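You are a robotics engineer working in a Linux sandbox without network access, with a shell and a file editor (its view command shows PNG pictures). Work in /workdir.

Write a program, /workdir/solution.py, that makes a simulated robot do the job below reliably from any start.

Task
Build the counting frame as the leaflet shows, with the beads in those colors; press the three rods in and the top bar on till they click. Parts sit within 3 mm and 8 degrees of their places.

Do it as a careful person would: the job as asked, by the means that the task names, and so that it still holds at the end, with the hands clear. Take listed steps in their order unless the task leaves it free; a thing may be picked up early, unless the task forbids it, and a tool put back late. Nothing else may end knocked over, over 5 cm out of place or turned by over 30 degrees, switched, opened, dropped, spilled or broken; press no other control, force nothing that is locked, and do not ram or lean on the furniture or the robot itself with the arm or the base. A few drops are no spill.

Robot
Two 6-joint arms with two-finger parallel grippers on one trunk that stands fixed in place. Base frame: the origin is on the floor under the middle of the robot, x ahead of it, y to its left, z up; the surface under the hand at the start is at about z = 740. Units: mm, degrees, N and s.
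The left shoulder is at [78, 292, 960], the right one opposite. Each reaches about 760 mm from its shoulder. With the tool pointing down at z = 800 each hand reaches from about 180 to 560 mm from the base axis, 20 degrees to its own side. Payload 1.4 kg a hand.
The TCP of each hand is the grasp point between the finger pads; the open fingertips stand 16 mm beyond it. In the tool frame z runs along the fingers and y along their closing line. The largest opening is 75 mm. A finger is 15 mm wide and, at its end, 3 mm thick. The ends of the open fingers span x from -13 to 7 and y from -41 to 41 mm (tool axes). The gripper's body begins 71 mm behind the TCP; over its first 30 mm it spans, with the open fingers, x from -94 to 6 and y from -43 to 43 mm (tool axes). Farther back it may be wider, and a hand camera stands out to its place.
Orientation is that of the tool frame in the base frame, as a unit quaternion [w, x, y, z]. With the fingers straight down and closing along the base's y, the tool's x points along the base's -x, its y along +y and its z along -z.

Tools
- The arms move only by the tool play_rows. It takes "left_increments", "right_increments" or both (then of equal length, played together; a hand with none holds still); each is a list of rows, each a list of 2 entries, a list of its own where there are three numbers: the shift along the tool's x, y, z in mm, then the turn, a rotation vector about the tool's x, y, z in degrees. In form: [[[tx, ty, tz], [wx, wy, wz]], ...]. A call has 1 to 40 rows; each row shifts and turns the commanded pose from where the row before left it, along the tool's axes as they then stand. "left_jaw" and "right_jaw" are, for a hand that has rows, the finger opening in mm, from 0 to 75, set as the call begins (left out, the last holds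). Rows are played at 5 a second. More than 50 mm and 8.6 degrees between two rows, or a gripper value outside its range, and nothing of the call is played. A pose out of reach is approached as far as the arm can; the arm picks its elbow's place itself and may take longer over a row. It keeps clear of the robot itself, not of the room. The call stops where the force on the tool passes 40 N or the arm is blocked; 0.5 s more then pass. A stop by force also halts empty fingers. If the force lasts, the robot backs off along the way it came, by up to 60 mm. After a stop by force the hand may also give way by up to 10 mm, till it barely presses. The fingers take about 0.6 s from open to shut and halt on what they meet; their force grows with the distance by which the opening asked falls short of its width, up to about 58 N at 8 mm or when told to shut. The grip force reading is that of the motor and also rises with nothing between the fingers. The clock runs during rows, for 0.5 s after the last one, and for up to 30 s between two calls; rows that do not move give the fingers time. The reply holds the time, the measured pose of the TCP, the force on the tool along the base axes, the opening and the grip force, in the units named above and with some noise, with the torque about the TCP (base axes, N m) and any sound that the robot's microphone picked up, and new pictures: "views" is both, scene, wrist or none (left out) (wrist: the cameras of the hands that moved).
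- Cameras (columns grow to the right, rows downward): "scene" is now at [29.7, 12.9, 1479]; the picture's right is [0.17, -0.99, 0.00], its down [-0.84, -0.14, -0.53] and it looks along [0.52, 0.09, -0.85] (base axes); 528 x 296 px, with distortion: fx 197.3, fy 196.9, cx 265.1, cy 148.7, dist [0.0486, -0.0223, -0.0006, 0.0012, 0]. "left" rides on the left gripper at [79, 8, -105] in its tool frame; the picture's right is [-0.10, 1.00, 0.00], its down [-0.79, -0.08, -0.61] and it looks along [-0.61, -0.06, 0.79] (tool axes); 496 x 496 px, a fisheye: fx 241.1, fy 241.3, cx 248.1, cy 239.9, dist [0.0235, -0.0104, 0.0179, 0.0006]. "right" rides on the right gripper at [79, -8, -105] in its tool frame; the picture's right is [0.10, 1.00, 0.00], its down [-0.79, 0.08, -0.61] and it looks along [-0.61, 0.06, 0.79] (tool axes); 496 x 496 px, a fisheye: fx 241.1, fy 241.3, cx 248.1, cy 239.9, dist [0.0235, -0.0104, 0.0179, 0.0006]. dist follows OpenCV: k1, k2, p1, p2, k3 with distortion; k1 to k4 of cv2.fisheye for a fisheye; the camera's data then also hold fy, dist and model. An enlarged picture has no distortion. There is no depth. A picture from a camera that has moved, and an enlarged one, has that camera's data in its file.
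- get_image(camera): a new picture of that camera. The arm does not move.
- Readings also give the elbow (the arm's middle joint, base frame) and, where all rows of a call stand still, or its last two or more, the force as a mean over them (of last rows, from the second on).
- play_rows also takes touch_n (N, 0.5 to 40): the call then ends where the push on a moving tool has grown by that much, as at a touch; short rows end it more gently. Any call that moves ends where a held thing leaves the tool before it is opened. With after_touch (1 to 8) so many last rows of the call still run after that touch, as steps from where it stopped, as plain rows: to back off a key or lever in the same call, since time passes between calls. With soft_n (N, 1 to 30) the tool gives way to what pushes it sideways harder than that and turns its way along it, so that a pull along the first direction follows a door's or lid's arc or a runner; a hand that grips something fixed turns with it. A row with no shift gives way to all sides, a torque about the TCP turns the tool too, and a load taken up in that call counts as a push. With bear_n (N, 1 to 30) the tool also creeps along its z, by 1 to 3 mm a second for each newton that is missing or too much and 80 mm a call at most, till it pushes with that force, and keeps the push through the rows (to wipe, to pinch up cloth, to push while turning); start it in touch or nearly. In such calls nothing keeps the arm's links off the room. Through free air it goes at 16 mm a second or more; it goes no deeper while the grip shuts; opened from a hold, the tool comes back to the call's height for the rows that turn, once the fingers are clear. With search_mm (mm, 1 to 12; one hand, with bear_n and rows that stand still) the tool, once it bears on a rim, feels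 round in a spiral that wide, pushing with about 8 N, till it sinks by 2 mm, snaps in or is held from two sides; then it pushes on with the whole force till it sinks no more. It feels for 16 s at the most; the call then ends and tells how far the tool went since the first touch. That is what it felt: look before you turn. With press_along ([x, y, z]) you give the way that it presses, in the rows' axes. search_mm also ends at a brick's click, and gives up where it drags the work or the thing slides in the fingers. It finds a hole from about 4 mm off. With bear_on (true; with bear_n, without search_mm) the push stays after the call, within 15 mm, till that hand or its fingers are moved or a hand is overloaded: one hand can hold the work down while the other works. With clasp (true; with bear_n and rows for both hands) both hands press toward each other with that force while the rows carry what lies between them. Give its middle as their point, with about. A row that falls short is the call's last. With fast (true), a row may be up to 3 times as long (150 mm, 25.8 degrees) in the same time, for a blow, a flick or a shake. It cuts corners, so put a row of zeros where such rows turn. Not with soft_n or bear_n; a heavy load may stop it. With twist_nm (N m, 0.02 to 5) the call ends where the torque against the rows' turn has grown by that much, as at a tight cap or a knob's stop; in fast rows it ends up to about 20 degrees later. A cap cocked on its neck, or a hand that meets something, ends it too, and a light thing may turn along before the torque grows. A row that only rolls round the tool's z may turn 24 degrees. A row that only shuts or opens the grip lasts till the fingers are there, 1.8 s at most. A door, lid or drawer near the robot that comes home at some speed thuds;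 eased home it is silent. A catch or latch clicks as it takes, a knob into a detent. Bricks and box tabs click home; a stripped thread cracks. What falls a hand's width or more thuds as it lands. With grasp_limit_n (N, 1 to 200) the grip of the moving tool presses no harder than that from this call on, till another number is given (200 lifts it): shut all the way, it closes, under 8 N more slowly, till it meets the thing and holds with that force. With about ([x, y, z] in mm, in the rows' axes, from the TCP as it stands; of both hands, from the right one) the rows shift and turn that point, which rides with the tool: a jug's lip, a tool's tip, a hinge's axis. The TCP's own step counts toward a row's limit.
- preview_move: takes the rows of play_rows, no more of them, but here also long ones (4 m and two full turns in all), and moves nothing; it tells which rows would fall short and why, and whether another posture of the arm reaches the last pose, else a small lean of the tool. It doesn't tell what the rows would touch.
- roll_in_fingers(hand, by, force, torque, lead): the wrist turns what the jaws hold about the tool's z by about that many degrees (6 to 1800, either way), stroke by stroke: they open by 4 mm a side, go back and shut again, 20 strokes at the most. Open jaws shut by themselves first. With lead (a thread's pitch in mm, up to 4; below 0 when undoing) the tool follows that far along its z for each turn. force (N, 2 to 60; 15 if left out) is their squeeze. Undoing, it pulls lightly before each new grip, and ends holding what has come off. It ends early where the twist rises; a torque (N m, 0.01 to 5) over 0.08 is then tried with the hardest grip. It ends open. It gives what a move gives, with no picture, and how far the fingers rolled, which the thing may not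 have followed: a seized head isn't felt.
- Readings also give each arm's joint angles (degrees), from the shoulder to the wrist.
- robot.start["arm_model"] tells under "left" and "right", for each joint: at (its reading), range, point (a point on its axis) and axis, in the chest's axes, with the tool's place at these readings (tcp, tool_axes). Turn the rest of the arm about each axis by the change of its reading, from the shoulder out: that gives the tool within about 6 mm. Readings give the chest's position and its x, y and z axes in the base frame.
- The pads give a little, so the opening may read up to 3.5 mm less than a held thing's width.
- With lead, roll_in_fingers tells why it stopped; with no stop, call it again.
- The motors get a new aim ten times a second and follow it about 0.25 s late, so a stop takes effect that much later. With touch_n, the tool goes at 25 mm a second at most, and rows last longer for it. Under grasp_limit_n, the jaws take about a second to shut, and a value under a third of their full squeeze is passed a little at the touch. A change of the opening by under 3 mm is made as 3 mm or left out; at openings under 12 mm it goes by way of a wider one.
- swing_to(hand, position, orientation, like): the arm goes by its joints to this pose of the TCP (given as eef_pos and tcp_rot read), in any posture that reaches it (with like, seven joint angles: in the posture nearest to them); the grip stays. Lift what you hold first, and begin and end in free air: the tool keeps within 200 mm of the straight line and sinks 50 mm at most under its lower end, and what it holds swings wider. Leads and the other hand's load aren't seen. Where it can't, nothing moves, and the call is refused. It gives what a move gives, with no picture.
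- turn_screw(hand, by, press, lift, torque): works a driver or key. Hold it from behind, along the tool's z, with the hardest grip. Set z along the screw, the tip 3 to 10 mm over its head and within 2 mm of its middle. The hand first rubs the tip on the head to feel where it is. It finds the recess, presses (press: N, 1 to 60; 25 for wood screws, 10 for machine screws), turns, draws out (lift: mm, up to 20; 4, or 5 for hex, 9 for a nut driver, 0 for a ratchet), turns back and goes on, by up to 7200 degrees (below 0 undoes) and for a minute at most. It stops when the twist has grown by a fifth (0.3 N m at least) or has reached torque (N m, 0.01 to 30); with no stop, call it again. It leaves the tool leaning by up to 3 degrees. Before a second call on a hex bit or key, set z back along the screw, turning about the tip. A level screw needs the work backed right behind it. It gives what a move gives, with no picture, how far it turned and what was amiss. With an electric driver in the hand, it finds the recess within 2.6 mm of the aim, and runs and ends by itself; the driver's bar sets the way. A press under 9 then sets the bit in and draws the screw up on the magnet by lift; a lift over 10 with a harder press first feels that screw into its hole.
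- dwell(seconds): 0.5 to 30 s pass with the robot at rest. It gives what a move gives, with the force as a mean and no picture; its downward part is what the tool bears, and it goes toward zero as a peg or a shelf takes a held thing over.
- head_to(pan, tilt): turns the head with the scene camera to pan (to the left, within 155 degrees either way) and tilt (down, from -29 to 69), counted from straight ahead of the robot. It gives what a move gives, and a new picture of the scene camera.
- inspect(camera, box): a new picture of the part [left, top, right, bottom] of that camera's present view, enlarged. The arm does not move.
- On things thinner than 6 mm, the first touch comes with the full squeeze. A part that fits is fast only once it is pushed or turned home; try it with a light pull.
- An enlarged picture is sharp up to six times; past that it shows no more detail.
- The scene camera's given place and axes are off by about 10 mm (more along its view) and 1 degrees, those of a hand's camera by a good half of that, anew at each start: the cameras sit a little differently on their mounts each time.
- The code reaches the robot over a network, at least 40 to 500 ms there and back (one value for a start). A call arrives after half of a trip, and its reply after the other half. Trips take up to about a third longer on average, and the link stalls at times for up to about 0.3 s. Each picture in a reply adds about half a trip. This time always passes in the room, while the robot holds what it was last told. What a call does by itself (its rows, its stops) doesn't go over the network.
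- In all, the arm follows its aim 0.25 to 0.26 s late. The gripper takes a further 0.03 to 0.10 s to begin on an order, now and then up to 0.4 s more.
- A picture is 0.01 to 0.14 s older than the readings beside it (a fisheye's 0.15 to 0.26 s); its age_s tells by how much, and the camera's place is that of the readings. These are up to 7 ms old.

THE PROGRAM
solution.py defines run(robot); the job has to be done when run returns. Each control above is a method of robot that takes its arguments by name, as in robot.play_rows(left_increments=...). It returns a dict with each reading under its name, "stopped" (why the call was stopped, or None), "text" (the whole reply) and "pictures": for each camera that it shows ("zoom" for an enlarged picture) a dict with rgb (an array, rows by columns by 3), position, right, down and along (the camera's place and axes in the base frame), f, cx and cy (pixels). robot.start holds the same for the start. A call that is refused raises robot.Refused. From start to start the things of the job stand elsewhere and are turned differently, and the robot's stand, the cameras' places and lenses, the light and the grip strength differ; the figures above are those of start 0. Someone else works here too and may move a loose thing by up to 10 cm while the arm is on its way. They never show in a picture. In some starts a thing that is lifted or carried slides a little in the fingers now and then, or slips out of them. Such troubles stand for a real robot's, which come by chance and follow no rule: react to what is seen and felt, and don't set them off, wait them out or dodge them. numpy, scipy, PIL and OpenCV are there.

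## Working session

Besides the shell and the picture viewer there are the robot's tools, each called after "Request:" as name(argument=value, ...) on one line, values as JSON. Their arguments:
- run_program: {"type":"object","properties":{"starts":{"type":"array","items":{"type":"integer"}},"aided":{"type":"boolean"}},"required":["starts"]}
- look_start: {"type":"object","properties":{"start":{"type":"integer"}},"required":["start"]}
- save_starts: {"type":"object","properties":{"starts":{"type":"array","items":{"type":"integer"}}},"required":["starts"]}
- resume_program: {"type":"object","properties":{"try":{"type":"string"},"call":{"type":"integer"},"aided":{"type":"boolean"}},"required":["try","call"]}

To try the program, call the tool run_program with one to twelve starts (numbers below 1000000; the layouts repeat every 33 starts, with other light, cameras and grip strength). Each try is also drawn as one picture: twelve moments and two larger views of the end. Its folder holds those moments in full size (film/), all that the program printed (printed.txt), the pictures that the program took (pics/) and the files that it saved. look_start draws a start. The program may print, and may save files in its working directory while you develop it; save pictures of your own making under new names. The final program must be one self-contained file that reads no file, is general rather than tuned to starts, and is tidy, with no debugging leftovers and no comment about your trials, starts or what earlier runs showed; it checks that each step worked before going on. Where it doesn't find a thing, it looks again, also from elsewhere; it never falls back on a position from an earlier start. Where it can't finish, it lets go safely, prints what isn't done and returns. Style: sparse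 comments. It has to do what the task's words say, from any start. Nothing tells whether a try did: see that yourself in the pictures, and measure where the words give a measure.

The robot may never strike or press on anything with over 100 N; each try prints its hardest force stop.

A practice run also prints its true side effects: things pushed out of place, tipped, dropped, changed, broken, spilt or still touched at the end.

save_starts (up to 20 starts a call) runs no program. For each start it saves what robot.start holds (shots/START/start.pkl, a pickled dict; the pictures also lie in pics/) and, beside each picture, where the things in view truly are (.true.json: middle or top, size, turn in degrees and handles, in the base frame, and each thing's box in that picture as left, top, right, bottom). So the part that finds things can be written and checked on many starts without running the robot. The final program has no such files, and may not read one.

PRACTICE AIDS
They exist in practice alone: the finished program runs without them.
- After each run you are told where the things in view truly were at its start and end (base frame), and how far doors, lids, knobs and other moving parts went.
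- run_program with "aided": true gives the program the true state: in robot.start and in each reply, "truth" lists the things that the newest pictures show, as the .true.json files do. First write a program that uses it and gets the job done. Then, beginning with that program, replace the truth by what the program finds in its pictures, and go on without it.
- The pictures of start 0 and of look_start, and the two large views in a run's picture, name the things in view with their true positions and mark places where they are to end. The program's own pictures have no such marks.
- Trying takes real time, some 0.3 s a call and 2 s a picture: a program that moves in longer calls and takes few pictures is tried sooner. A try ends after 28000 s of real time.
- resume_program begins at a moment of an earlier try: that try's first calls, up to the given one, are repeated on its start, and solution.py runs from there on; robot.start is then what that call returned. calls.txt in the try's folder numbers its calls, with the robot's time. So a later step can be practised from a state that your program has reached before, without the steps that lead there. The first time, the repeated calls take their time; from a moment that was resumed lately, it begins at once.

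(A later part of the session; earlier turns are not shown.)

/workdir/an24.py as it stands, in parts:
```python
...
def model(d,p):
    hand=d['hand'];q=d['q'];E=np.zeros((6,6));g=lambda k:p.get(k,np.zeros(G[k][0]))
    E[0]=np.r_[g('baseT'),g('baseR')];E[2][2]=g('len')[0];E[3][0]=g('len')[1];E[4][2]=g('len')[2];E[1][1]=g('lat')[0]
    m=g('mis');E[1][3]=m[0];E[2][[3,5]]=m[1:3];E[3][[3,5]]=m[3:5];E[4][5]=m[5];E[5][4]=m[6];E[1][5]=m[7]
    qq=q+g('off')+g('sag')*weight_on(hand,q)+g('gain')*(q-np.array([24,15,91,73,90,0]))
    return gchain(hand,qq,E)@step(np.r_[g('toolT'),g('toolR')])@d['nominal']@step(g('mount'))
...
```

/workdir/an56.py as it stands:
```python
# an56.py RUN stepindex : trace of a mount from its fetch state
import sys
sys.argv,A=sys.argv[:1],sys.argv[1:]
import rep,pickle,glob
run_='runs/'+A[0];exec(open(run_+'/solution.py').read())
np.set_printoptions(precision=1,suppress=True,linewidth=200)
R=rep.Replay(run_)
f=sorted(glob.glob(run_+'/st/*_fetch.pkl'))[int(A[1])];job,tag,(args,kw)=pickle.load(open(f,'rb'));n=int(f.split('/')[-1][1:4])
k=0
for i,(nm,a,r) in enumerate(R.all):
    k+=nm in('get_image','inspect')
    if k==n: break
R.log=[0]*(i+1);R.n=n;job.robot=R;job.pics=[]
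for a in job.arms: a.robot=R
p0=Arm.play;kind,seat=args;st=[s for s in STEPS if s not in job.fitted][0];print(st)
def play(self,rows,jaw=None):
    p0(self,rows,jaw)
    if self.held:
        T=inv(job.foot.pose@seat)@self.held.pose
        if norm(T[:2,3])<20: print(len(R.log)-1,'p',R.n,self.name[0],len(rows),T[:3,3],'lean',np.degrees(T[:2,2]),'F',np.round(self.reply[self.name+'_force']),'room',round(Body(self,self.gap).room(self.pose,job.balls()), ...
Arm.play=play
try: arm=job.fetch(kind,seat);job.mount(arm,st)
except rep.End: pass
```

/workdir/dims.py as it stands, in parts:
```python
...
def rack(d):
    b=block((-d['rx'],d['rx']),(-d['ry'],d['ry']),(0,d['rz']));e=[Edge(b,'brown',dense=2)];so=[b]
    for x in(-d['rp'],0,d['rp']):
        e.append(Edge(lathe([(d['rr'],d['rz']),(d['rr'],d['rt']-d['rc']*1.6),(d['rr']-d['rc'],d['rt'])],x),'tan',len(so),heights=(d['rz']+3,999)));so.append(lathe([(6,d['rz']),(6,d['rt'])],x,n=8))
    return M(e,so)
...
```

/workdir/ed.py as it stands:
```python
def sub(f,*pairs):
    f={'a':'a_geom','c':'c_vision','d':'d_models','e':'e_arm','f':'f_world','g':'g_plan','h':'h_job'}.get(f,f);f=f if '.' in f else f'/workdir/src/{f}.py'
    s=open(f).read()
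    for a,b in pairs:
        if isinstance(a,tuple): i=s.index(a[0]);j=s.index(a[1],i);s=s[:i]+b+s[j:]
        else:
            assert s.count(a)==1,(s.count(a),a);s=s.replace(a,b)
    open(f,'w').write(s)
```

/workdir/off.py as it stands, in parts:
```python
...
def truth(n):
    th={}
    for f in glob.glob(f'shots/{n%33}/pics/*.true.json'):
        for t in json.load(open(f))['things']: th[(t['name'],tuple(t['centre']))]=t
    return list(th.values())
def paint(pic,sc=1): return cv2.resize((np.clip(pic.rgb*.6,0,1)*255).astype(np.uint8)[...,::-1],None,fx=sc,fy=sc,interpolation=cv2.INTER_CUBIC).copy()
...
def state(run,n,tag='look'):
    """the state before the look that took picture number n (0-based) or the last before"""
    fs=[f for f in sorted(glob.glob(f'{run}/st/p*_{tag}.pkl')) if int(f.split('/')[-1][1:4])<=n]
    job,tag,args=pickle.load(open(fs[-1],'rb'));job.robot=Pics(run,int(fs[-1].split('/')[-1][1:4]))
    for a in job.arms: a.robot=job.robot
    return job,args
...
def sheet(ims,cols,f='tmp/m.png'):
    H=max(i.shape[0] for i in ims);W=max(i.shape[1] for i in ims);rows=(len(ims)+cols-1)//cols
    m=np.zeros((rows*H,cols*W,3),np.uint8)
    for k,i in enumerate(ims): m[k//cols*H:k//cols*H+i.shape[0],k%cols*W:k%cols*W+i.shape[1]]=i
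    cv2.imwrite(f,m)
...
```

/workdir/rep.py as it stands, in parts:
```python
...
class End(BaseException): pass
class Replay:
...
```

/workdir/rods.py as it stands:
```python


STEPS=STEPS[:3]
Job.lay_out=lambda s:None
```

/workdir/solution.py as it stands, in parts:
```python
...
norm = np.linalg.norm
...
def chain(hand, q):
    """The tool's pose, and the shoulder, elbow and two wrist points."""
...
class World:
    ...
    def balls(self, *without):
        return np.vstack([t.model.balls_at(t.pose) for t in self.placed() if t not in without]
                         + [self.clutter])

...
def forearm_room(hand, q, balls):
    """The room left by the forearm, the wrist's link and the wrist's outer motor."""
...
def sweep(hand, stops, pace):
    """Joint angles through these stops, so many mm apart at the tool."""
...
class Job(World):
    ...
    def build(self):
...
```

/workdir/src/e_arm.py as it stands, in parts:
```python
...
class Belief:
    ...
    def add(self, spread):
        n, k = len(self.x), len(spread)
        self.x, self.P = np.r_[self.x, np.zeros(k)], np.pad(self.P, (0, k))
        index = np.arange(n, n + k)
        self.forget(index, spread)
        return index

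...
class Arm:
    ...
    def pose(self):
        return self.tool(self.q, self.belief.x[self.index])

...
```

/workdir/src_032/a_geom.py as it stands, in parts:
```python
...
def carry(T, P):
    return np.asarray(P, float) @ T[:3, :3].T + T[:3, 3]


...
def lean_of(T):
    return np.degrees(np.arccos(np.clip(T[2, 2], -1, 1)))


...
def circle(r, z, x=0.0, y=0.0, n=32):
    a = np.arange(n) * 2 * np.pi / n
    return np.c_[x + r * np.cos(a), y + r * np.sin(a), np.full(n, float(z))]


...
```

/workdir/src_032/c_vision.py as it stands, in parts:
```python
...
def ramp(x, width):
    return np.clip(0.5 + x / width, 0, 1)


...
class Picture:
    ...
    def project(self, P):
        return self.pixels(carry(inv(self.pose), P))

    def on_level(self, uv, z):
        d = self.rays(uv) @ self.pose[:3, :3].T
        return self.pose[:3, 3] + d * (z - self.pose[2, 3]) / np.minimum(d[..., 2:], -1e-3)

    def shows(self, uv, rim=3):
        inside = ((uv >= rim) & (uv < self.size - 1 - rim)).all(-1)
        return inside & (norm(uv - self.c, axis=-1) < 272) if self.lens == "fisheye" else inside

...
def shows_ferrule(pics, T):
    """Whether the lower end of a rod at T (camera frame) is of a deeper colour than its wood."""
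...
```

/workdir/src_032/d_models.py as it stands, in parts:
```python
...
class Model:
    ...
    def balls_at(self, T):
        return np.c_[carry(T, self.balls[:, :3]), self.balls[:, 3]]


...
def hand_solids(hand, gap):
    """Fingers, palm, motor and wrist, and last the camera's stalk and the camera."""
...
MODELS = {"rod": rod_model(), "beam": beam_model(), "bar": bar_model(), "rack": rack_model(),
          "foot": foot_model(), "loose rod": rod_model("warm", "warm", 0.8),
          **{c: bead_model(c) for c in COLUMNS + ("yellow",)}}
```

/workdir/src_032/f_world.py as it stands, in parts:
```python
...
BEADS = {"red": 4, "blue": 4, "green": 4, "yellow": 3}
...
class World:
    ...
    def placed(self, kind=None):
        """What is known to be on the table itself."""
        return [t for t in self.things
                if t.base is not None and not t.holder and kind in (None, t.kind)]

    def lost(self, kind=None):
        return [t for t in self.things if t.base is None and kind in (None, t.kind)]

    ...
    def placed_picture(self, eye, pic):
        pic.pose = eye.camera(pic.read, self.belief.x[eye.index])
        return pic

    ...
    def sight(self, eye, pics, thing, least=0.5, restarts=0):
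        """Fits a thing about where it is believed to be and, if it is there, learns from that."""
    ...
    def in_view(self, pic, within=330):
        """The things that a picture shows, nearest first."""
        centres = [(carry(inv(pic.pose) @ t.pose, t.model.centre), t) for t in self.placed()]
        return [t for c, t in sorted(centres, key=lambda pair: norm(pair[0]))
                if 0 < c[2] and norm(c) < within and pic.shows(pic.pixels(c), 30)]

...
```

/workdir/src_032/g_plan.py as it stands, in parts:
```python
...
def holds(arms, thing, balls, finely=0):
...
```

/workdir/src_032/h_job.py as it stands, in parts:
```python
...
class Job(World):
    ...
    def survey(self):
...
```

```bash
cd /workdir && export OMP_NUM_THREADS=1 OPENBLAS_NUM_THREADS=1 && R=$(for d in runs/03*; do [ -d $d/st ] && [ -n "$(ls $d/pics 2>/dev/null | head -1)" ] && basename $d; done | tr '\n' ' ') && echo $R && python shares.py old bar $R
```

```text
030_start22 030_start26 030_start27 030_start32 030_start37 030_start41 030_start44 030_start48 030_start49 030_start54 030_start59 030_start60 031_start120 031_start37 032_start112 032_start113 032_start116 032_start99
start22 bar:100@129/100 bar*:98@130/98 foot+:99@130/99
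start26 bar:100@133/100 bar*:94@134/94 foot+:93@134/93
start27 bar:99@128/99 bar*:97@129/97 foot+:92@129/92
start32 bar:100@123/100 bar*:99@124/99 foot+:96@124/96
start37 bar:24@176/71 bar*:32@188/87 foot+:46@188/100
start41 bar:99@134/99 bar*:99@135/99 foot+:88@135/88
start44 bar:100@125/100 bar*:98@126/98 foot+:98@126/98
start48 bar:99@132/99 bar*:98@133/98 foot+:93@133/93
start49 bar:100@135/100 bar*:97@136/97 foot+:96@136/96
start54 bar:99@142/99 bar*:98@143/98 foot+:87@143/87
start59 bar:100@127/100 bar*:97@128/97 foot+:92@128/92
start60 bar:100@126/100 bar*:96@127/96 foot+:86@127/86
start120 bar:99@144/99 bar*:100@145/100 foot+:77@145/77
start37 bar:100@147/100 bar*:94@148/94 foot+:100@148/100
start112 bar:100@130/100 bar*:100@131/100 foot+:97@131/97
start113 bar:99@153/99 bar*:25@132/25 foot+:83@154/87
start116 bar:100@122/100 bar*:94@123/94 foot+:88@123/88
start99 bar:100@115/100 bar*:97@116/97 foot+:90@116/90
```

```bash
cd /workdir && export OMP_NUM_THREADS=1 OPENBLAS_NUM_THREADS=1 && python - <<'E'
from ed import sub
sub('c',('''        if colour == "orange":  # glare turns it pale yellow
            glare = ramp(v / self.full - 0.96, 0.04)
            h1, s0 = h1 + 22 * glare, s0 - 0.08 * glare
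''','''        strong = ramp(s - s0, 0.12)
        if colour == "orange":  # glare turns it pale, and yellow where the red is clipped
            glare, clipped = ramp(v - 1.15, 0.15), ramp(v / self.full - 0.96, 0.04)
            h1 = h1 + np.maximum(9 * glare, 22 * clipped)
            strong = np.maximum(ramp(s - s0 + 0.08 * clipped, 0.12), glare * ramp(s - 0.33, 0.36))
'''),('return hue * ramp(s - s0, 0.12) * ramp(s1','return hue * strong * ramp(s1'))
E
R=$(for d in runs/03*; do [ -d $d/st ] && basename $d; done | tr '\n' ' ') ; python shares.py new bar $R
```

```text
start22 bar:100@129/100 bar*:98@130/98 foot+:99@130/99
start26 bar:100@133/100 bar*:94@134/94 foot+:93@134/93
start27 bar:100@128/100 bar*:96@129/96 foot+:92@129/92
start32 bar:100@123/100 bar*:99@124/99 foot+:96@124/96
start37 bar:24@176/72 bar*:32@188/91 foot+:46@188/100
start41 bar:100@134/100 bar*:99@135/99 foot+:88@135/88
start44 bar:100@125/100 bar*:98@126/98 foot+:98@126/98
start48 bar:99@132/99 bar*:97@133/97 foot+:93@133/93
start49 bar:100@135/100 bar*:98@136/98 foot+:96@136/96
start54 bar:100@142/100 bar*:98@143/98 foot+:86@143/86
start59 bar:100@127/100 bar*:97@128/97 foot+:92@128/92
start60 bar:100@126/100 bar*:96@127/96 foot+:86@127/86
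start120 bar:100@144/100 bar*:100@145/100 foot+:77@145/77
start37 bar:100@147/100 bar*:95@148/95 foot+:100@148/100
start112 bar:100@130/100 bar*:100@131/100 foot+:97@131/97
start113 bar:99@153/99 bar*:92@142/92 foot+:83@154/86
start116 bar:100@122/100 bar*:99@123/99 foot+:88@123/88
start99 bar:100@115/100 bar*:96@116/96 foot+:90@116/90
```

```bash
cd /workdir && cat off.py; echo ------; cat sv.py | head -40; echo -----; cat seats.py; echo ----; cat rep.py; ls runs/032_start113/st | head -30
```

```text
import sys,glob,json,pickle,time
import os
_fs=sorted(glob.glob('src/*.py'))
if os.environ.get('OLD'):
    exec(open('runs/'+os.environ['OLD']+'/solution.py').read());_fs=[f for f in _fs if f[4] in os.environ.get('NEW','')]
exec(''.join(open(f).read() for f in _fs))
np.set_printoptions(precision=1,suppress=True,linewidth=200)
def data(f):
    d=json.load(open(f[:-4]+'.json'));d['rgb']=cv2.imread(f)[...,::-1];return d
class Fake:
    class Refused(Exception): pass
    def __init__(s,run):
        s.n=int(run.split('start')[1].strip('/'));s.start=pickle.load(open(f'shots/{s.n%33}/start.pkl','rb'))
        s.files=sorted(glob.glob(run+'/pics/*.png'),key=lambda f:int(f.split('/')[-1].split('_')[0]));
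        for f in s.files[:3]: s.start['pictures'][f[:-4].split('_')[-1]]=data(f)
        s.files=s.files[4:]
    def get_image(s,camera): return {'pictures':{camera:data(s.files.pop(0))}}
    def inspect(s,camera,box): return {'pictures':{'zoom':data(s.files.pop(0))}}
def truth(n):
    th={}
    for f in glob.glob(f'shots/{n%33}/pics/*.true.json'):
        for t in json.load(open(f))['things']: th[(t['name'],tuple(t['centre']))]=t
    return list(th.values())
def paint(pic,sc=1): return cv2.resize((np.clip(pic.rgb*.6,0,1)*255).astype(np.uint8)[...,::-1],None,fx=sc,fy=sc,interpolation=cv2.INTER_CUBIC).copy()
def draw(img,pic,model,T,screens=(),sc=1,mm=1.2):
    P,uv,n,c=visible_edges(pic,model,T,screens)
    if len(P)<3: return img
    scale=np.maximum(mm*pic.f[0]/norm(carry(T,P),axis=1),2);o,w=find_edges(pic,uv,n,c,scale,scale.mean()/mm)[:2]
    for a,oo,ww,s in zip(uv,o,w,scale):
        ok=ww>.15 and abs(oo)<max(.9,.45*s)
        cv2.circle(img,tuple((((a+.5)*sc-.5)*16).astype(int)),14,(0,255,0) if ok else (255,0,255),-1,cv2.LINE_AA,4)
    return img
def note(*a): print(*a,end=' ')
class Pics:
    class Refused(Exception): pass
    def __init__(s,run,n):
        s.files=sorted(glob.glob(run+'/pics/*.png'),key=lambda f:int(f.split('/')[-1].split('_')[0]))[4:];s.n=n;s.log=[]
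    def get_image(s,camera): s.n+=1;return {'pictures':{camera:data(s.files[s.n-1])}}
    def inspect(s,camera,box): s.n+=1;return {'pictures':{'zoom':data(s.files[s.n-1])}}
def state(run,n,tag='look'):
    """the state before the look that took picture number n (0-based) or the last before"""
    fs=[f for f in sorted(glob.glob(f'{run}/st/p*_{tag}.pkl')) if int(f.split('/')[-1][1:4])<=n]
    job,tag,args=pickle.load(open(fs[-1],'rb'));job.robot=Pics(run,int(fs[-1].split('/')[-1][1:4]))
    for a in job.arms: a.robot=job.robot
    return job,args
def overlay(job,eye,pic,things,sc=1.5):
    img=paint(pic,sc)
    for t in things:
        T=job.relation(eye,pic,t)[0];draw(img,pic,t.model,T,job.screens(eye,pic,t,T),sc)
    return img
def sheet(ims,cols,f='tmp/m.png'):
    H=max(i.shape[0] for i in ims);W=max(i.shape[1] for i in ims);rows=(len(ims)+cols-1)//cols
    m=np.zeros((rows*H,cols*W,3),np.uint8)
    for k,i in enumerate(ims): m[k//cols*H:k//cols*H+i.shape[0],k%cols*W:k%cols*W+i.shape[1]]=i
    cv2.imwrite(f,m)
def readings(run):
    """for each picture, the last readings of both arms"""
    out=[];last={}
    for k,a,r in pickle.load(open(run+'/log.pkl','rb')):
        if k in('get_image','inspect'): out.append(dict(last))
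        else: last.update({k:v for k,v in r.items() if k!='heard'})
    return out
------
from off import *
for run in sys.argv[1:]:
    r=Fake(run);w=World(r);whole,pics=w.scene_pictures();t0=time.time()
    w.find(w.head,pics,[t for t in w.things if t.kind!='rod']);w.map_clutter(whole)
    print(run,round(time.time()-t0,1),[t.kind for t in w.things if t.base is None and t.kind!='rod'],len(w.clutter),w.belief.x[:6],w.head.grey)
    for k,l in w.log: print('  ',k,' '.join(f'{a}/{b}' for a,b,c in l))
    v=TopView([w.placed_picture(w.head,p) for p in [whole]+pics]);img=paint(v,1.5)
    px=lambda p:tuple(((p[:2]-v.CORNER)/v.CELL*1.5).astype(int)[::-1].tolist())
    for b in w.clutter[np.argsort(w.clutter[:,2])]: cv2.circle(img,px(b),1,(int(min(255,(b[2]-740)*2)),0,255),-1)
    for t in w.placed():
        for s in t.model.solids: cv2.polylines(img,[cv2.convexHull(np.array([px(p) for p in carry(t.pose,s.points)]))],True,(255,255,0),1)
    cv2.imwrite(f'tmp/sv{r.n}.png',img[::-1,::-1])
-----
exec(open('off.py').read())
def note(*a): pass
Fit0=Fit
fits=[]
class Fit(Fit0):
    def __init__(s,*a,**k):
        Fit0.__init__(s,*a,**k);fits.append(s)
for run in sys.argv[1:]:
    P=Pics('runs/'+run,0);out=[]
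    greys={cam:grey_of(data([f for f in P.files if f.endswith(cam+'.png')][0])['rgb']) for cam in HANDS}
    for f in sorted(glob.glob(f'runs/{run}/st/p*_look.pkl')):
        n=int(f.split('/')[-1][1:4])
        job,(args,kw)=state('runs/'+run,n);arm=args[0]
        if arm.held or not job.fitted or args[1] is not job.foot or kw.get('others'): continue
        st=list(job.fitted)[-1]
        if st[0] in BEADS: continue
        arm.grey=greys[arm.name]
        try: job.look(*args,**kw)
        except Trouble: out.append('T');continue
        r=job.shows_seated(arm,job.pics,st[0],seat_for(*st))
        out.append(f'{st[0]}@{n+1}:{fits[-1].share*100:.0f}{"" if r else "!"}')
    print(run,*out,flush=True)
----
# rep.py RUN : replays a run with its own code and dumps the state before each look -> RUN/st/pNNN.pkl
import sys,glob,json,pickle,os,copy,io,contextlib
import cv2
def data(f):
    d=json.load(open(f[:-4]+'.json'));d['rgb']=cv2.imread(f)[...,::-1];return d
def files(run):
    return sorted(glob.glob(run+'/pics/*.png'),key=lambda f:int(f.split('/')[-1].split('_')[0]))
class End(BaseException): pass
class Replay:
    class Refused(Exception): pass
    def __init__(s,run):
        s.all=pickle.load(open(run+'/log.pkl','rb'));s.start=dict(s.all[0][2]);fs=files(run)
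        s.start['pictures']={f[:-4].split('_')[-1]:data(f) for f in fs[:3]}
        s.files=fs[4:];s.n=0;s.log=[0]
    def __getattr__(s,name):
        def f(**k):
            if len(s.log)>=len(s.all): raise End()
            n,a,r=s.all[len(s.log)];s.log.append(0)
            if n!=name: print('DIVERGED at',len(s.log),n,name);raise End()
            r=dict(r)
            if n in('get_image','inspect'):
                r['pictures']={k['camera'] if n=='get_image' else 'zoom':data(s.files[s.n])};s.n+=1
            return r
        return f
if __name__=='__main__':
    run_=sys.argv[1].rstrip('/')
    exec(open(run_+'/solution.py').read())
    os.makedirs(run_+'/st',exist_ok=True)
    R=Replay(run_)
    def dump(job,tag,args):
        rb=job.robot;job.robot=None;pics=job.__dict__.pop('pics',None)
        for a in job.arms: a.robot=None
        pickle.dump((job,tag,args),open(f'{run_}/st/p{R.n:03d}_{tag}.pkl','wb'))
        job.robot=rb;job.pics=pics
        for a in job.arms: a.robot=rb
    def hook(name):
        f0=getattr(Job,name)
        def f(self,*a,**k):
            dump(self,name,(a,k) if name!='search' else None);return f0(self,*a,**k)
        setattr(Job,name,f)
    for n in ('look','survey','fetch','calibrate'): hook(n)
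    try: Job(R).build()
    except End: pass
    print()
p000_survey.pkl
p007_calibrate.pkl
p011_calibrate.pkl
p017_look.pkl
p019_look.pkl
p021_fetch.pkl
p021_look.pkl
p022_look.pkl
p024_look.pkl
p026_look.pkl
p027_fetch.pkl
p027_look.pkl
p028_look.pkl
p030_look.pkl
p032_look.pkl
p033_fetch.pkl
p033_look.pkl
p034_look.pkl
p036_look.pkl
p038_look.pkl
p039_fetch.pkl
p039_look.pkl
p040_look.pkl
p042_look.pkl
p044_fetch.pkl
p044_look.pkl
p045_survey.pkl
p052_fetch.pkl
p052_look.pkl
p053_look.pkl
```

```bash
cd /workdir && export OMP_NUM_THREADS=1 OPENBLAS_NUM_THREADS=1 && cat > surv.py <<'E'
# surv.py run... : repeats the first survey with the current src; prints what is missing and where the bar was found
exec(open('off.py').read())
def note(*a): pass
for run in sys.argv[1:]:
    job,_=state('runs/'+run,0,'survey');job.park_both=lambda:None
    job.survey()
    bar=[t for t in job.things if t.kind=='bar'][0]
    n=int(run.split('start')[1])
    try: tr=[t['centre'] for t in truth(n) if 'bar' in t['name']]
    except Exception: tr=[]
    print(run,[t.kind for t in job.lost()],None if bar.base is None else bar.pose[:3,3].round(),tr[:1],flush=True)
E
R=($(for d in runs/03*; do [ -d $d/st ] && basename $d; done)) ; (python surv.py ${R[@]:0:9} > tmp/s1.txt; python seats.py ${R[@]:0:9} >> tmp/s1.txt) 2>&1 & (python surv.py ${R[@]:9} > tmp/s2.txt;  python seats.py ${R[@]:9} >> tmp/s2.txt) 2>&1; wait; cat tmp/s1.txt tmp/s2.txt
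```

```text
030_start22 [] [ 334. -126.  748.] []
030_start26 [] [358.   7. 749.] []
030_start27 [] [346. -11. 749.] []
030_start32 [] [ 360. -104.  748.] []
030_start37 [] [ 402. -214.  748.] []
030_start41 [] [391. -82. 749.] []
030_start44 [] [291. -98. 748.] []
030_start48 [] [ 316. -125.  749.] []
030_start49 ['yellow'] [ 318. -320.  749.] []
030_start22 rod@21:99 rod@27:63 rod@33:97 beam@111:95 bar@132:97
030_start26 rod@21:89 rod@27:68 rod@33:82 beam@115:87 bar@136:96
030_start27 rod@21:80 rod@27:96 rod@33:99 beam@112:99 bar@131:97
030_start32 rod@21:88 rod@27:97 rod@33:98 beam@105:95 bar@126:96
030_start37 rod@21:97 rod@27:91 rod@33:97 beam@99:94
030_start41 rod@34:88 rod@40:97 rod@46:96 beam@116:92 bar@137:96
030_start44 rod@21:100 rod@27:94 rod@33:97 beam@109:96 bar@128:95
030_start48 rod@21:97 rod@27:96 rod@33:92 beam@112:96 bar@135:94
030_start49 rod@23:94 rod@29:98 rod@35:89 beam@119:96 bar@138:95
030_start54 [] [399. -49. 749.] []
030_start59 [] [357.   2. 749.] []
030_start60 [] [349. -16. 749.] []
031_start120 [] [401. -45. 749.] []
031_start37 [] [ 402. -214.  749.] []
032_start112 [] [250. 103. 748.] []
032_start113 ['yellow'] [341. -96. 749.] []
032_start116 [] [412. -77. 749.] []
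032_start99 [] [405.  15. 749.] []
030_start54 rod@32:94 rod@38:99 rod@44:97 beam@126:95 bar@145:95
030_start59 rod@21:63 rod@27:95 rod@33:87 beam@109:100 bar@130:100
030_start60 rod@21:87 rod@27:99 rod@33:91 beam@110:100 bar@129:91
031_start120 rod@32:97 rod@42:99 rod@48:91 beam@128:95 bar@147:94
031_start37 rod@31:96 rod@37:97 rod@65:93 beam@131:96 bar@150:96
032_start112 rod@21:100 rod@27:93 rod@33:95 beam@114:96 bar@133:96
032_start113 rod@27:97 rod@33:91 rod@39:98 beam@115:96 bar@156:91
032_start116 rod@24:93 rod@30:98 rod@36:96 beam@106:92 bar@125:95
032_start99 rod@21:99 rod@27:99 rod@33:91 beam@99:97 bar@118:97
```

```bash
cd /workdir && python - <<'E'
from ed import sub
sub('h',('''            seen = [self.sight(arm, [pic], t) for t in self.in_view(self.placed_picture(arm, pic), 360)[:9]]
            if sum(map(bool, seen)) < 0.6 * len(seen): note(f"{sum(map(bool, seen))}/{len(seen)}") #dbg
''','''            for thing in self.in_view(self.placed_picture(arm, pic), 360)[:9]:
                self.sight(arm, [pic], thing)
'''),
('''        options = holds(self.arms, thing, np.vstack(later + [MODELS["rack"].balls_at(t.pose) for t in self.placed("rack")]))
''','''        later += [MODELS["rack"].balls_at(rack.pose) for rack in self.placed("rack")]
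        options = holds(self.arms, thing, np.vstack(later))
'''))
sub('f',('''                sure = (share > 0.74 - len(thing.parts) / 200 and fit.count >= (18 if kind in BEADS else 40) and not doubted
                        and (kind != "rod" or lean_of(T) < 20 or shows_ferrule(pics, fit.pose)))
''','''                sure = (share > 0.74 - len(thing.parts) / 200 and fit.count >= (18 if kind in BEADS else 40)
                        and not doubted and (kind != "rod" or lean_of(T) < 20 or shows_ferrule(pics, fit.pose)))
'''))
E
cat src/*.py | grep -v '#dbg$' > tmp/final.py; python -m py_compile tmp/final.py; awk 'length>120{print FILENAME": "FNR": "length}' tmp/final.py; wc tmp/final.py; grep -n "note(\|#" tmp/final.py | grep -v -- '-----'
cat > lint.py <<'E'
import ast,sys,re,builtins,symtable
src=open(sys.argv[1]).read();tree=ast.parse(src)
loads={n.id for n in ast.walk(tree) if isinstance(n,ast.Name) and isinstance(n.ctx,ast.Load)}
attrs={n.attr for n in ast.walk(tree) if isinstance(n,ast.Attribute) and isinstance(n.ctx,ast.Load)}
top=set()
for n in tree.body:
    if isinstance(n,(ast.FunctionDef,ast.ClassDef)): top.add(n.name)
    elif isinstance(n,ast.Assign): top|={m.id for t in n.targets for m in ast.walk(t) if isinstance(m,ast.Name)}
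    elif isinstance(n,(ast.Import,ast.ImportFrom)): top|={a.asname or a.name for a in n.names}
print('unused globals',sorted(top-loads))
print('unused methods',[f.name for c in tree.body if isinstance(c,ast.ClassDef) for f in c.body if isinstance(f,ast.FunctionDef) and f.name not in attrs and not f.name.startswith('__')])
print('unused attrs',sorted({n.attr for n in ast.walk(tree) if isinstance(n,ast.Attribute) and isinstance(n.ctx,ast.Store)}-attrs))
for f in ast.walk(tree):
    if isinstance(f,ast.FunctionDef):
        st={n.id for n in ast.walk(f) if isinstance(n,ast.Name) and isinstance(n.ctx,ast.Store)}|{a.arg for a in f.args.args}
        ld={n.id for n in ast.walk(f) if isinstance(n,ast.Name) and isinstance(n.ctx,ast.Load)}
        u=st-ld-{'_','self'}
        if u: print('unused in',f.name,u)
def walk(t):
    for s in t.get_symbols():
        if s.is_global() and s.is_referenced() and s.get_name() not in top and not hasattr(builtins,s.get_name()): print('undefined',t.get_name(),s.get_name())
        if t.get_type()=='function' and s.is_local() and s.get_name() in top: print('shadows',t.get_name(),s.get_name())
    for c in t.get_children(): walk(c)
walk(symtable.symtable(src,'x','exec'))
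E
python lint.py tmp/final.py
```

```text
  2200  13228 101099 tmp/final.py
139:# hue from, hue to, least and most saturation, least brightness (grey is 1)
224:        if colour == "orange":  # glare turns it pale, and yellow where the red is clipped
589:GIVE = 0.6  # mm by which the readings sink for each newton that the tool bears
591:# an arm's unknowns: joint offsets, sag under its weight, seat of its base and camera, and the rest
1350:MAKESHIFT = 20.0  # the cost of a grip that only serves to lay a part nearer
unused globals ['run']
unused methods ['on_level']
unused attrs []
undefined top c
undefined top colour
undefined top level
undefined top name
undefined top s
shadows is_awkward step
shadows mount step
shadows is_seated step
shadows adopt step
shadows do step
shadows build step
```

```bash
cd /workdir && python - <<'E'
import re
from ed import sub
sub('c',(('    def on_level(self','    def shows(self'),''))
s=open('src/h_job.py').read()
s=re.sub(r'\bstep\b','stage',s).replace('STEPS','STAGES')
open('src/h_job.py','w').write(s)
E
grep -n "stage\|STAGES" src/h_job.py; grep -n STEPS *.py | grep -v solution | head; for r in 023 027 029 030 031 032; do for d in runs/${r}_*; do grep -o '!! #[^!]*!!' $d/printed.txt | sed "s|^|$(basename $d) |" | cut -c1-110; done; done | grep -v "^030_start37\|^029_start2[267]\|^023_start\(8\|11\) "
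```

```text
3:STAGES = ([("rod", c, 0) for c in range(3)]
316:        built = joined([("foot", np.eye(4))] + [(stage[0], seat_for(*stage)) for stage in STAGES[:-2]])
382:    def mount(self, arm, stage):
384:        thing, seat = arm.held, seat_for(*stage)
405:        arm.held, self.fitted[stage] = None, thing
519:    def is_seated(self, stage):
521:        kind, seat, tried = stage[0], seat_for(*stage), []
545:    def adopt(self, stage):
547:        seat = seat_for(*stage)
548:        for thing in self.lost(stage[0]):
550:                    and self.is_seated(stage)):
555:                    self.fitted[stage] = thing
559:    def do(self, stage):
561:        if stage not in self.fitted:
562:            self.adopt(stage)
563:        if stage not in self.fitted:
564:            self.busy = self.fetch(stage[0], seat_for(*stage))
565:            self.mount(self.busy, stage)
566:        if not self.is_seated(stage):
567:            self.fitted.pop(stage).lose()
568:            raise Trouble(f"the {stage[0]} part is not in its place")
595:        for stage in STAGES:
596:            note(f"|{STAGES.index(stage)}") #dbg
597:            trouble = trouble or self.persist(self.do, stage)
600:                      ", ".join(s[0] for s in STAGES[STAGES.index(stage):]))
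an55.py:25:try: arm=job.fetch('bar',seat);job.mount(arm,STEPS[-1])
an56.py:15:p0=Arm.play;kind,seat=args;st=[s for s in STEPS if s not in job.fitted][0];print(st)
dry.py:10:    for st in STEPS:
pl.py:23:STEPS=[('rod',c,0) for c in range(3)]+[(k,c,l) for c,k in enumerate(COLUMNS) for l in range(4)]+[('beam',1,0)]+[('yellow',c,0) for c in range(3)]+[('bar',1,0)]
pl.py:28:    for k,c,l in STEPS:
rods.py:3:STEPS=STEPS[:3]
t2.py:7:        balls=joined([('foot',np.eye(4))]+[(s[0],seat_for(*s)) for s in STEPS[:upto]]).balls_at(F)
023_start14 !! #457 p117 the right arm stopped: stopped in row 7 (right hand): the held thing left the tool; t
023_start16 !! #371 p100 no beam part is within reach !!
023_start4 !! #213 p54 the fingers missed the blue part !!
023_start5 !! #408 p120 the foot part is not where it was !!
023_start5 !! #422 p129 the foot part is not where it was !!
027_start36 !! #220 p60 the red part is not where it was !!
027_start52 !! #38 p18 the rod part is not where it was !!
029_start20 !! #157 p41 the red part is not where it was !!
029_start23 !! #240 p64 the fingers missed the blue part !!
029_start24 !! #339 p93 the green part is not where it was !!
029_start30 !! #155 p41 the fingers missed the red part !!
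030_start22 !! #208 p54 the blue part is not where it was !!
030_start26 !! #349 p92 the green part is not where it was !!
030_start41 !! #30 p16 the foot part is not where it was !!
030_start44 !! #349 p93 the green part is not where it was !!
030_start48 !! #233 p63 the blue part is not where it was !!
030_start49 !! #313 p84 the green part is not where it was !!
030_start54 !! #304 p84 the blue part is not where it was !!
030_start59 !! #203 p54 the blue part is not where it was !!
031_start111 !! #330 p90 the fingers missed the green part !!
031_start123 !! #433 p117 the left arm stopped: stopped in row 7 (left hand): the held thing left the tool; th
031_start127 !! #133 p36 the red part is not where it was !!
031_start37 !! #40 p18 the fingers missed the blue part !!
031_start37 !! #126 p38 the rack part is not where it was !!
031_start37 !! #174 p52 the right arm stopped: stopped in row 4 (right hand): the arm was blocked; the command
032_start101 !! #275 p76 the fingers missed the blue part !!
032_start102 !! #158 p43 the red part is not where it was !!
032_start105 !! #386 p105 the right arm stopped: stopped in row 6 (right hand): the held thing left the tool; 
032_start108 !! #432 p117 the yellow part is not where it was !!
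032_start112 !! #292 p79 the green part is not where it was !!
032_start113 !! #183 p45 the fingers missed the red part !!
032_start113 !! #493 p133 the bar part is not where it was !!
032_start113 !! #508 p143 the bar part is not where it was !!
032_start117 !! #183 p44 the red part is not where it was !!
```

```bash
cd /workdir && sed -i 's/STEPS/STAGES/g' rods.py an56.py && cat an64.py && cat runs/032_start112/printed.txt | head -c 2500; echo; cat runs/032_start99/printed.txt | head -c 2500
```

```text
exec(open('off.py').read())
np.set_printoptions(precision=2)
def rows_of(run):
    L=pickle.load(open(f'runs/{run}/log.pkl','rb'));cmd={h:pose_read(L[0][2],h) for h in HANDS};out={h:[] for h in HANDS}
    q0={h:solve(h,cmd[h])[0] for h in HANDS}
    for i,(n,k,r) in enumerate(L):
        if n!='play_rows': continue
        h='right' if 'right_increments' in k else 'left';rows=k[h+'_increments'];path=[solve(h,cmd[h])[0]]
        for t,w in rows: cmd[h]=cmd[h]@step(np.r_[t,w]);path.append(solve(h,cmd[h])[0])
        q=solve(h,pose_read(r,h))[0]
        if r['stopped']: cmd[h]=pose_read(r,h)
        else: out[h].append(dict(i=i,path=np.array(path),q=q,q0=q0[h],go=rows[-1]==STILL and rows[0]!=STILL,n=len(rows)))
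        q0[h]=q
    return out
if __name__=='__main__':
  for run in sys.argv[1:]:
    for h,R in rows_of(run).items():
        R=[r for r in R if r['go']]
        if len(R)<30: continue
        band=np.array([BACKLASH+FRICTION[0]+FRICTION[1]*np.abs(mechanics(h,r['q'])[2]) for r in R])
        e=np.array([r['path'][-1]-r['q'] for r in R]);res=[];small=[]
        last=np.array([[ (lambda d:d[np.abs(d)>1e-4][-2:].sum())(np.diff(r['path'][:,j])) for j in range(6)] for r in R])
        n=np.array([r['n'] for r in R])
        for j in range(6):
            k=(np.abs(last[:,j])>.3)
            A=np.c_[np.sign(last[k,j])*band[k,j],np.ones(k.sum())];c=np.linalg.lstsq(A,e[k,j],rcond=None)[0]
            res.append((c[0],np.std(e[k,j]-A@c)))
            k&=n<=3;small.append(np.mean((e[k,j]-c[1])*np.sign(last[k,j])/band[k,j]) if k.sum()>3 else np.nan)
        res=np.array(res);print(run[4:],h[0],len(R),'ratio',res[:,0],'sd',res[:,1],'small',np.array(small))
|0 s2.7:1:3 k11 pin-0.5,0.4 F10 |1 s2.3:2:2 k11 pin-0.5,-0.8 F14 |2 s1.8:0:-0 k11 pin-0.2,0.0 F18 |3 |4 |5 d3 |6 |7 |8 |9 |10 |11 retry green p79 found green [ 344. -233.  748.] 0 
  !! #292 p79 the green part is not where it was !! |12 |13 |14 |15 |16 |17 |18 |19 n n n n n n n n F6 The counting frame is built.

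room-8 |0 s1.8:1:2 k12 pin0.2,-0.2 F14 |1 s1.8:1:3 k11 pin-0.3,-1.4 F18r |2 s1.8:-1:2 k11 pin0.3,-0.6 F14 |3 room-9 |4 |5 |6 room-6 |7 |8 |9 |10 |11 room-3 |12 |13 |14 |15 |16 |17 |18 room-1 |19 F14 The counting frame is built.
```

```bash
cd /workdir && export OMP_NUM_THREADS=1 OPENBLAS_NUM_THREADS=1 && cat > an65.py <<'E'
# an65.py RUN : replays and explains routes with negative room
import sys
from rep import *
run_='runs/'+sys.argv[1]
exec(open(run_+'/solution.py').read())
np.set_printoptions(precision=0,suppress=True,linewidth=200)
R=Replay(run_)
def note(*a): pass
r0=route
def route(arm,goal,body,balls):
    stops,room=r0(arm,goal,body,balls)
    if room<-2:
        start=arm.pose;ends=np.array([start[:3,3],goal[:3,3]]);rooms=np.array([body.room(T,balls) for T in (start,goal)])
        print('call',len(R.log),arm.name,'room',round(room),'ends',ends[0],ends[1],'rooms',rooms,'held',arm.held and arm.held.kind,'stops',len(stops))
        print('  q',stops[0],stops[-1])
        for q in sweep(arm.name,stops,14):
            T=chain(arm.name,q)[0];w=min(14,(rooms+0.2*norm(ends-T[:3,3],axis=1)).min()-1.5)
            b,f,e=body.room(T,balls),forearm_room(arm.name,q,balls),body.room(T,balls[:0])
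            if min(b,f)-w<-2: print('   ',T[:3,3],f'body {b:.0f} self {e:.0f} fore {f:.0f} wanted {w:.0f}')
        if len(R.log)>int(sys.argv[2]): raise End()
    return stops,room
try: Job(R).build()
except End: pass
E
python an65.py 032_start99 150
```

```text
call 11 left room -8 ends [208. 470. 998.] [330. 170. 960.] rooms [21. 40.] held None stops 4
  q [-44.  -1. 102.  80.  90. -24.] [24. 16. 91. 73. 90.  9.]
    [ 237.  451. 1011.] body 9 self 40 fore 40 wanted 14
    [ 246.  444. 1011.] body 6 self 40 fore 40 wanted 14
    [ 254.  436. 1012.] body 6 self 40 fore 40 wanted 14
    [ 263.  428. 1012.] body 7 self 40 fore 40 wanted 14
    [ 271.  419. 1012.] body 7 self 40 fore 40 wanted 14
    [ 278.  409. 1012.] body 11 self 40 fore 40 wanted 14
call 131 left room -9 ends [210. 471. 998.] [532. 264. 802.] rooms [13. 40.] held None stops 4
  q [-44.  -1. 101.  80.  90. -24.] [  4.  35. 106.   4.  90.  -1.]
    [253. 426. 994.] body 7 self 40 fore 40 wanted 14
    [264. 424. 992.] body 5 self 40 fore 40 wanted 14
    [276. 421. 990.] body 10 self 40 fore 40 wanted 14
call 188 left room -6 ends [489.  32. 850.] [ 210.  470. 1000.] rooms [31. 15.] held None stops 4
  q [ 39.  35.  96.  12. 121.  36.] [-44.  -1. 101.  80.  90. -24.]
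    [ 258.  415. 1004.] body 8 self 40 fore 40 wanted 14
    [ 250.  417. 1006.] body 9 self 40 fore 40 wanted 14
```

```bash
cd /workdir && export OMP_NUM_THREADS=1 OPENBLAS_NUM_THREADS=1 && cat > an66.py <<'E'
exec(open('off.py').read())
def note(*a): pass
ims=[]
for run in sys.argv[1:]:
    job,_=state('runs/'+run,0,'survey');job.park_both=lambda:None
    sp=job.scene_pictures
    keep=[]
    job.scene_pictures=lambda:(keep.append(sp()),keep[-1])[1]
    job.survey();whole=keep[0][0]
    C=job.clutter
    img=paint(whole,2)
    near=C[(C[:,0]<420)&(C[:,2]>820)]
    for b in near: cv2.circle(img,tuple((whole.project(b[:3])*2).astype(int)),1,(255,0,255),-1)
    top=np.full((592,640,3),255,np.uint8)
    for b in C[np.argsort(C[:,2])]: cv2.circle(top,(int(320-b[1]/2),int(560-b[0]/2)),2,(int(min(255,(b[2]-740)*.8)),0,255-int(min(255,(b[2]-740)*.8))),-1)
    for t in job.placed():
        for s in t.model.solids: cv2.polylines(top,[cv2.convexHull(np.array([(int(320-p[1]/2),int(560-p[0]/2)) for p in carry(t.pose,s.points)]))],True,(0,160,0),1)
    for y in (470,-470): cv2.drawMarker(top,(int(320-y/2),560-105),(0,0,0))
    ims.append(np.hstack([img,top]));print(run,len(C),len(near),near[:,:3].min(0) if len(near) else '',near[:,:3].max(0) if len(near) else '')
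sheet(ims,1)
E
python an66.py 032_start99
```

```text
032_start99 6941 426 [ 237.6 -620.   828. ] [ 419.8  620.  1056. ]
```

View /workdir/tmp/m.png

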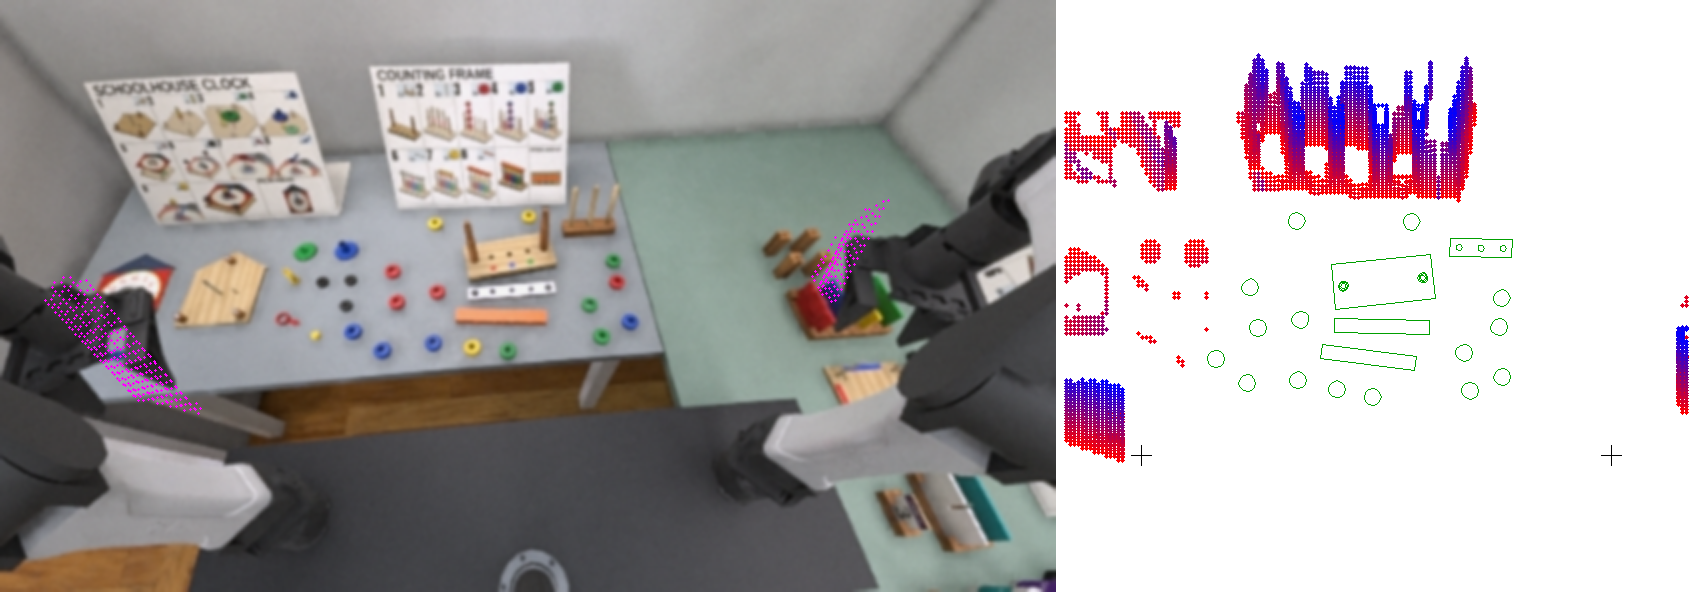

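```bash
cd /workdir && export OMP_NUM_THREADS=1 OPENBLAS_NUM_THREADS=1 && python - <<'E'
from ed import sub
sub('f',('''        for thing in self.placed():
            for solid in thing.model.solids:
                outline = cv2.convexHull(whole.project(carry(thing.pose, solid.points)).round().astype(np.int32))
                cv2.fillConvexPoly(odd, outline, 0)
                cv2.polylines(odd, [outline], True, 0, 4)
''','''        known = [(carry(t.pose, solid.points), 4) for t in self.placed() for solid in t.model.solids]
        known += [(carry(arm.pose, solid.points), 18) for arm in self.arms for solid in hand_solids(arm.name, 75)]
        for points, rim in known:
            outline = cv2.convexHull(whole.project(points).round().astype(np.int32))
            cv2.fillConvexPoly(odd, outline, 0)
            cv2.polylines(odd, [outline], True, 0, rim)
'''))
E
python an66.py 032_start99 030_start22 030_start60
```

```text
032_start99 6531 104 [214. 508. 828.] [299.6 620.  948. ]
030_start22 8254 217 [190. 444. 828.] [414. 620. 948.]
030_start60 7097 54 [398. 492. 828.] [414. 548. 888.]
```

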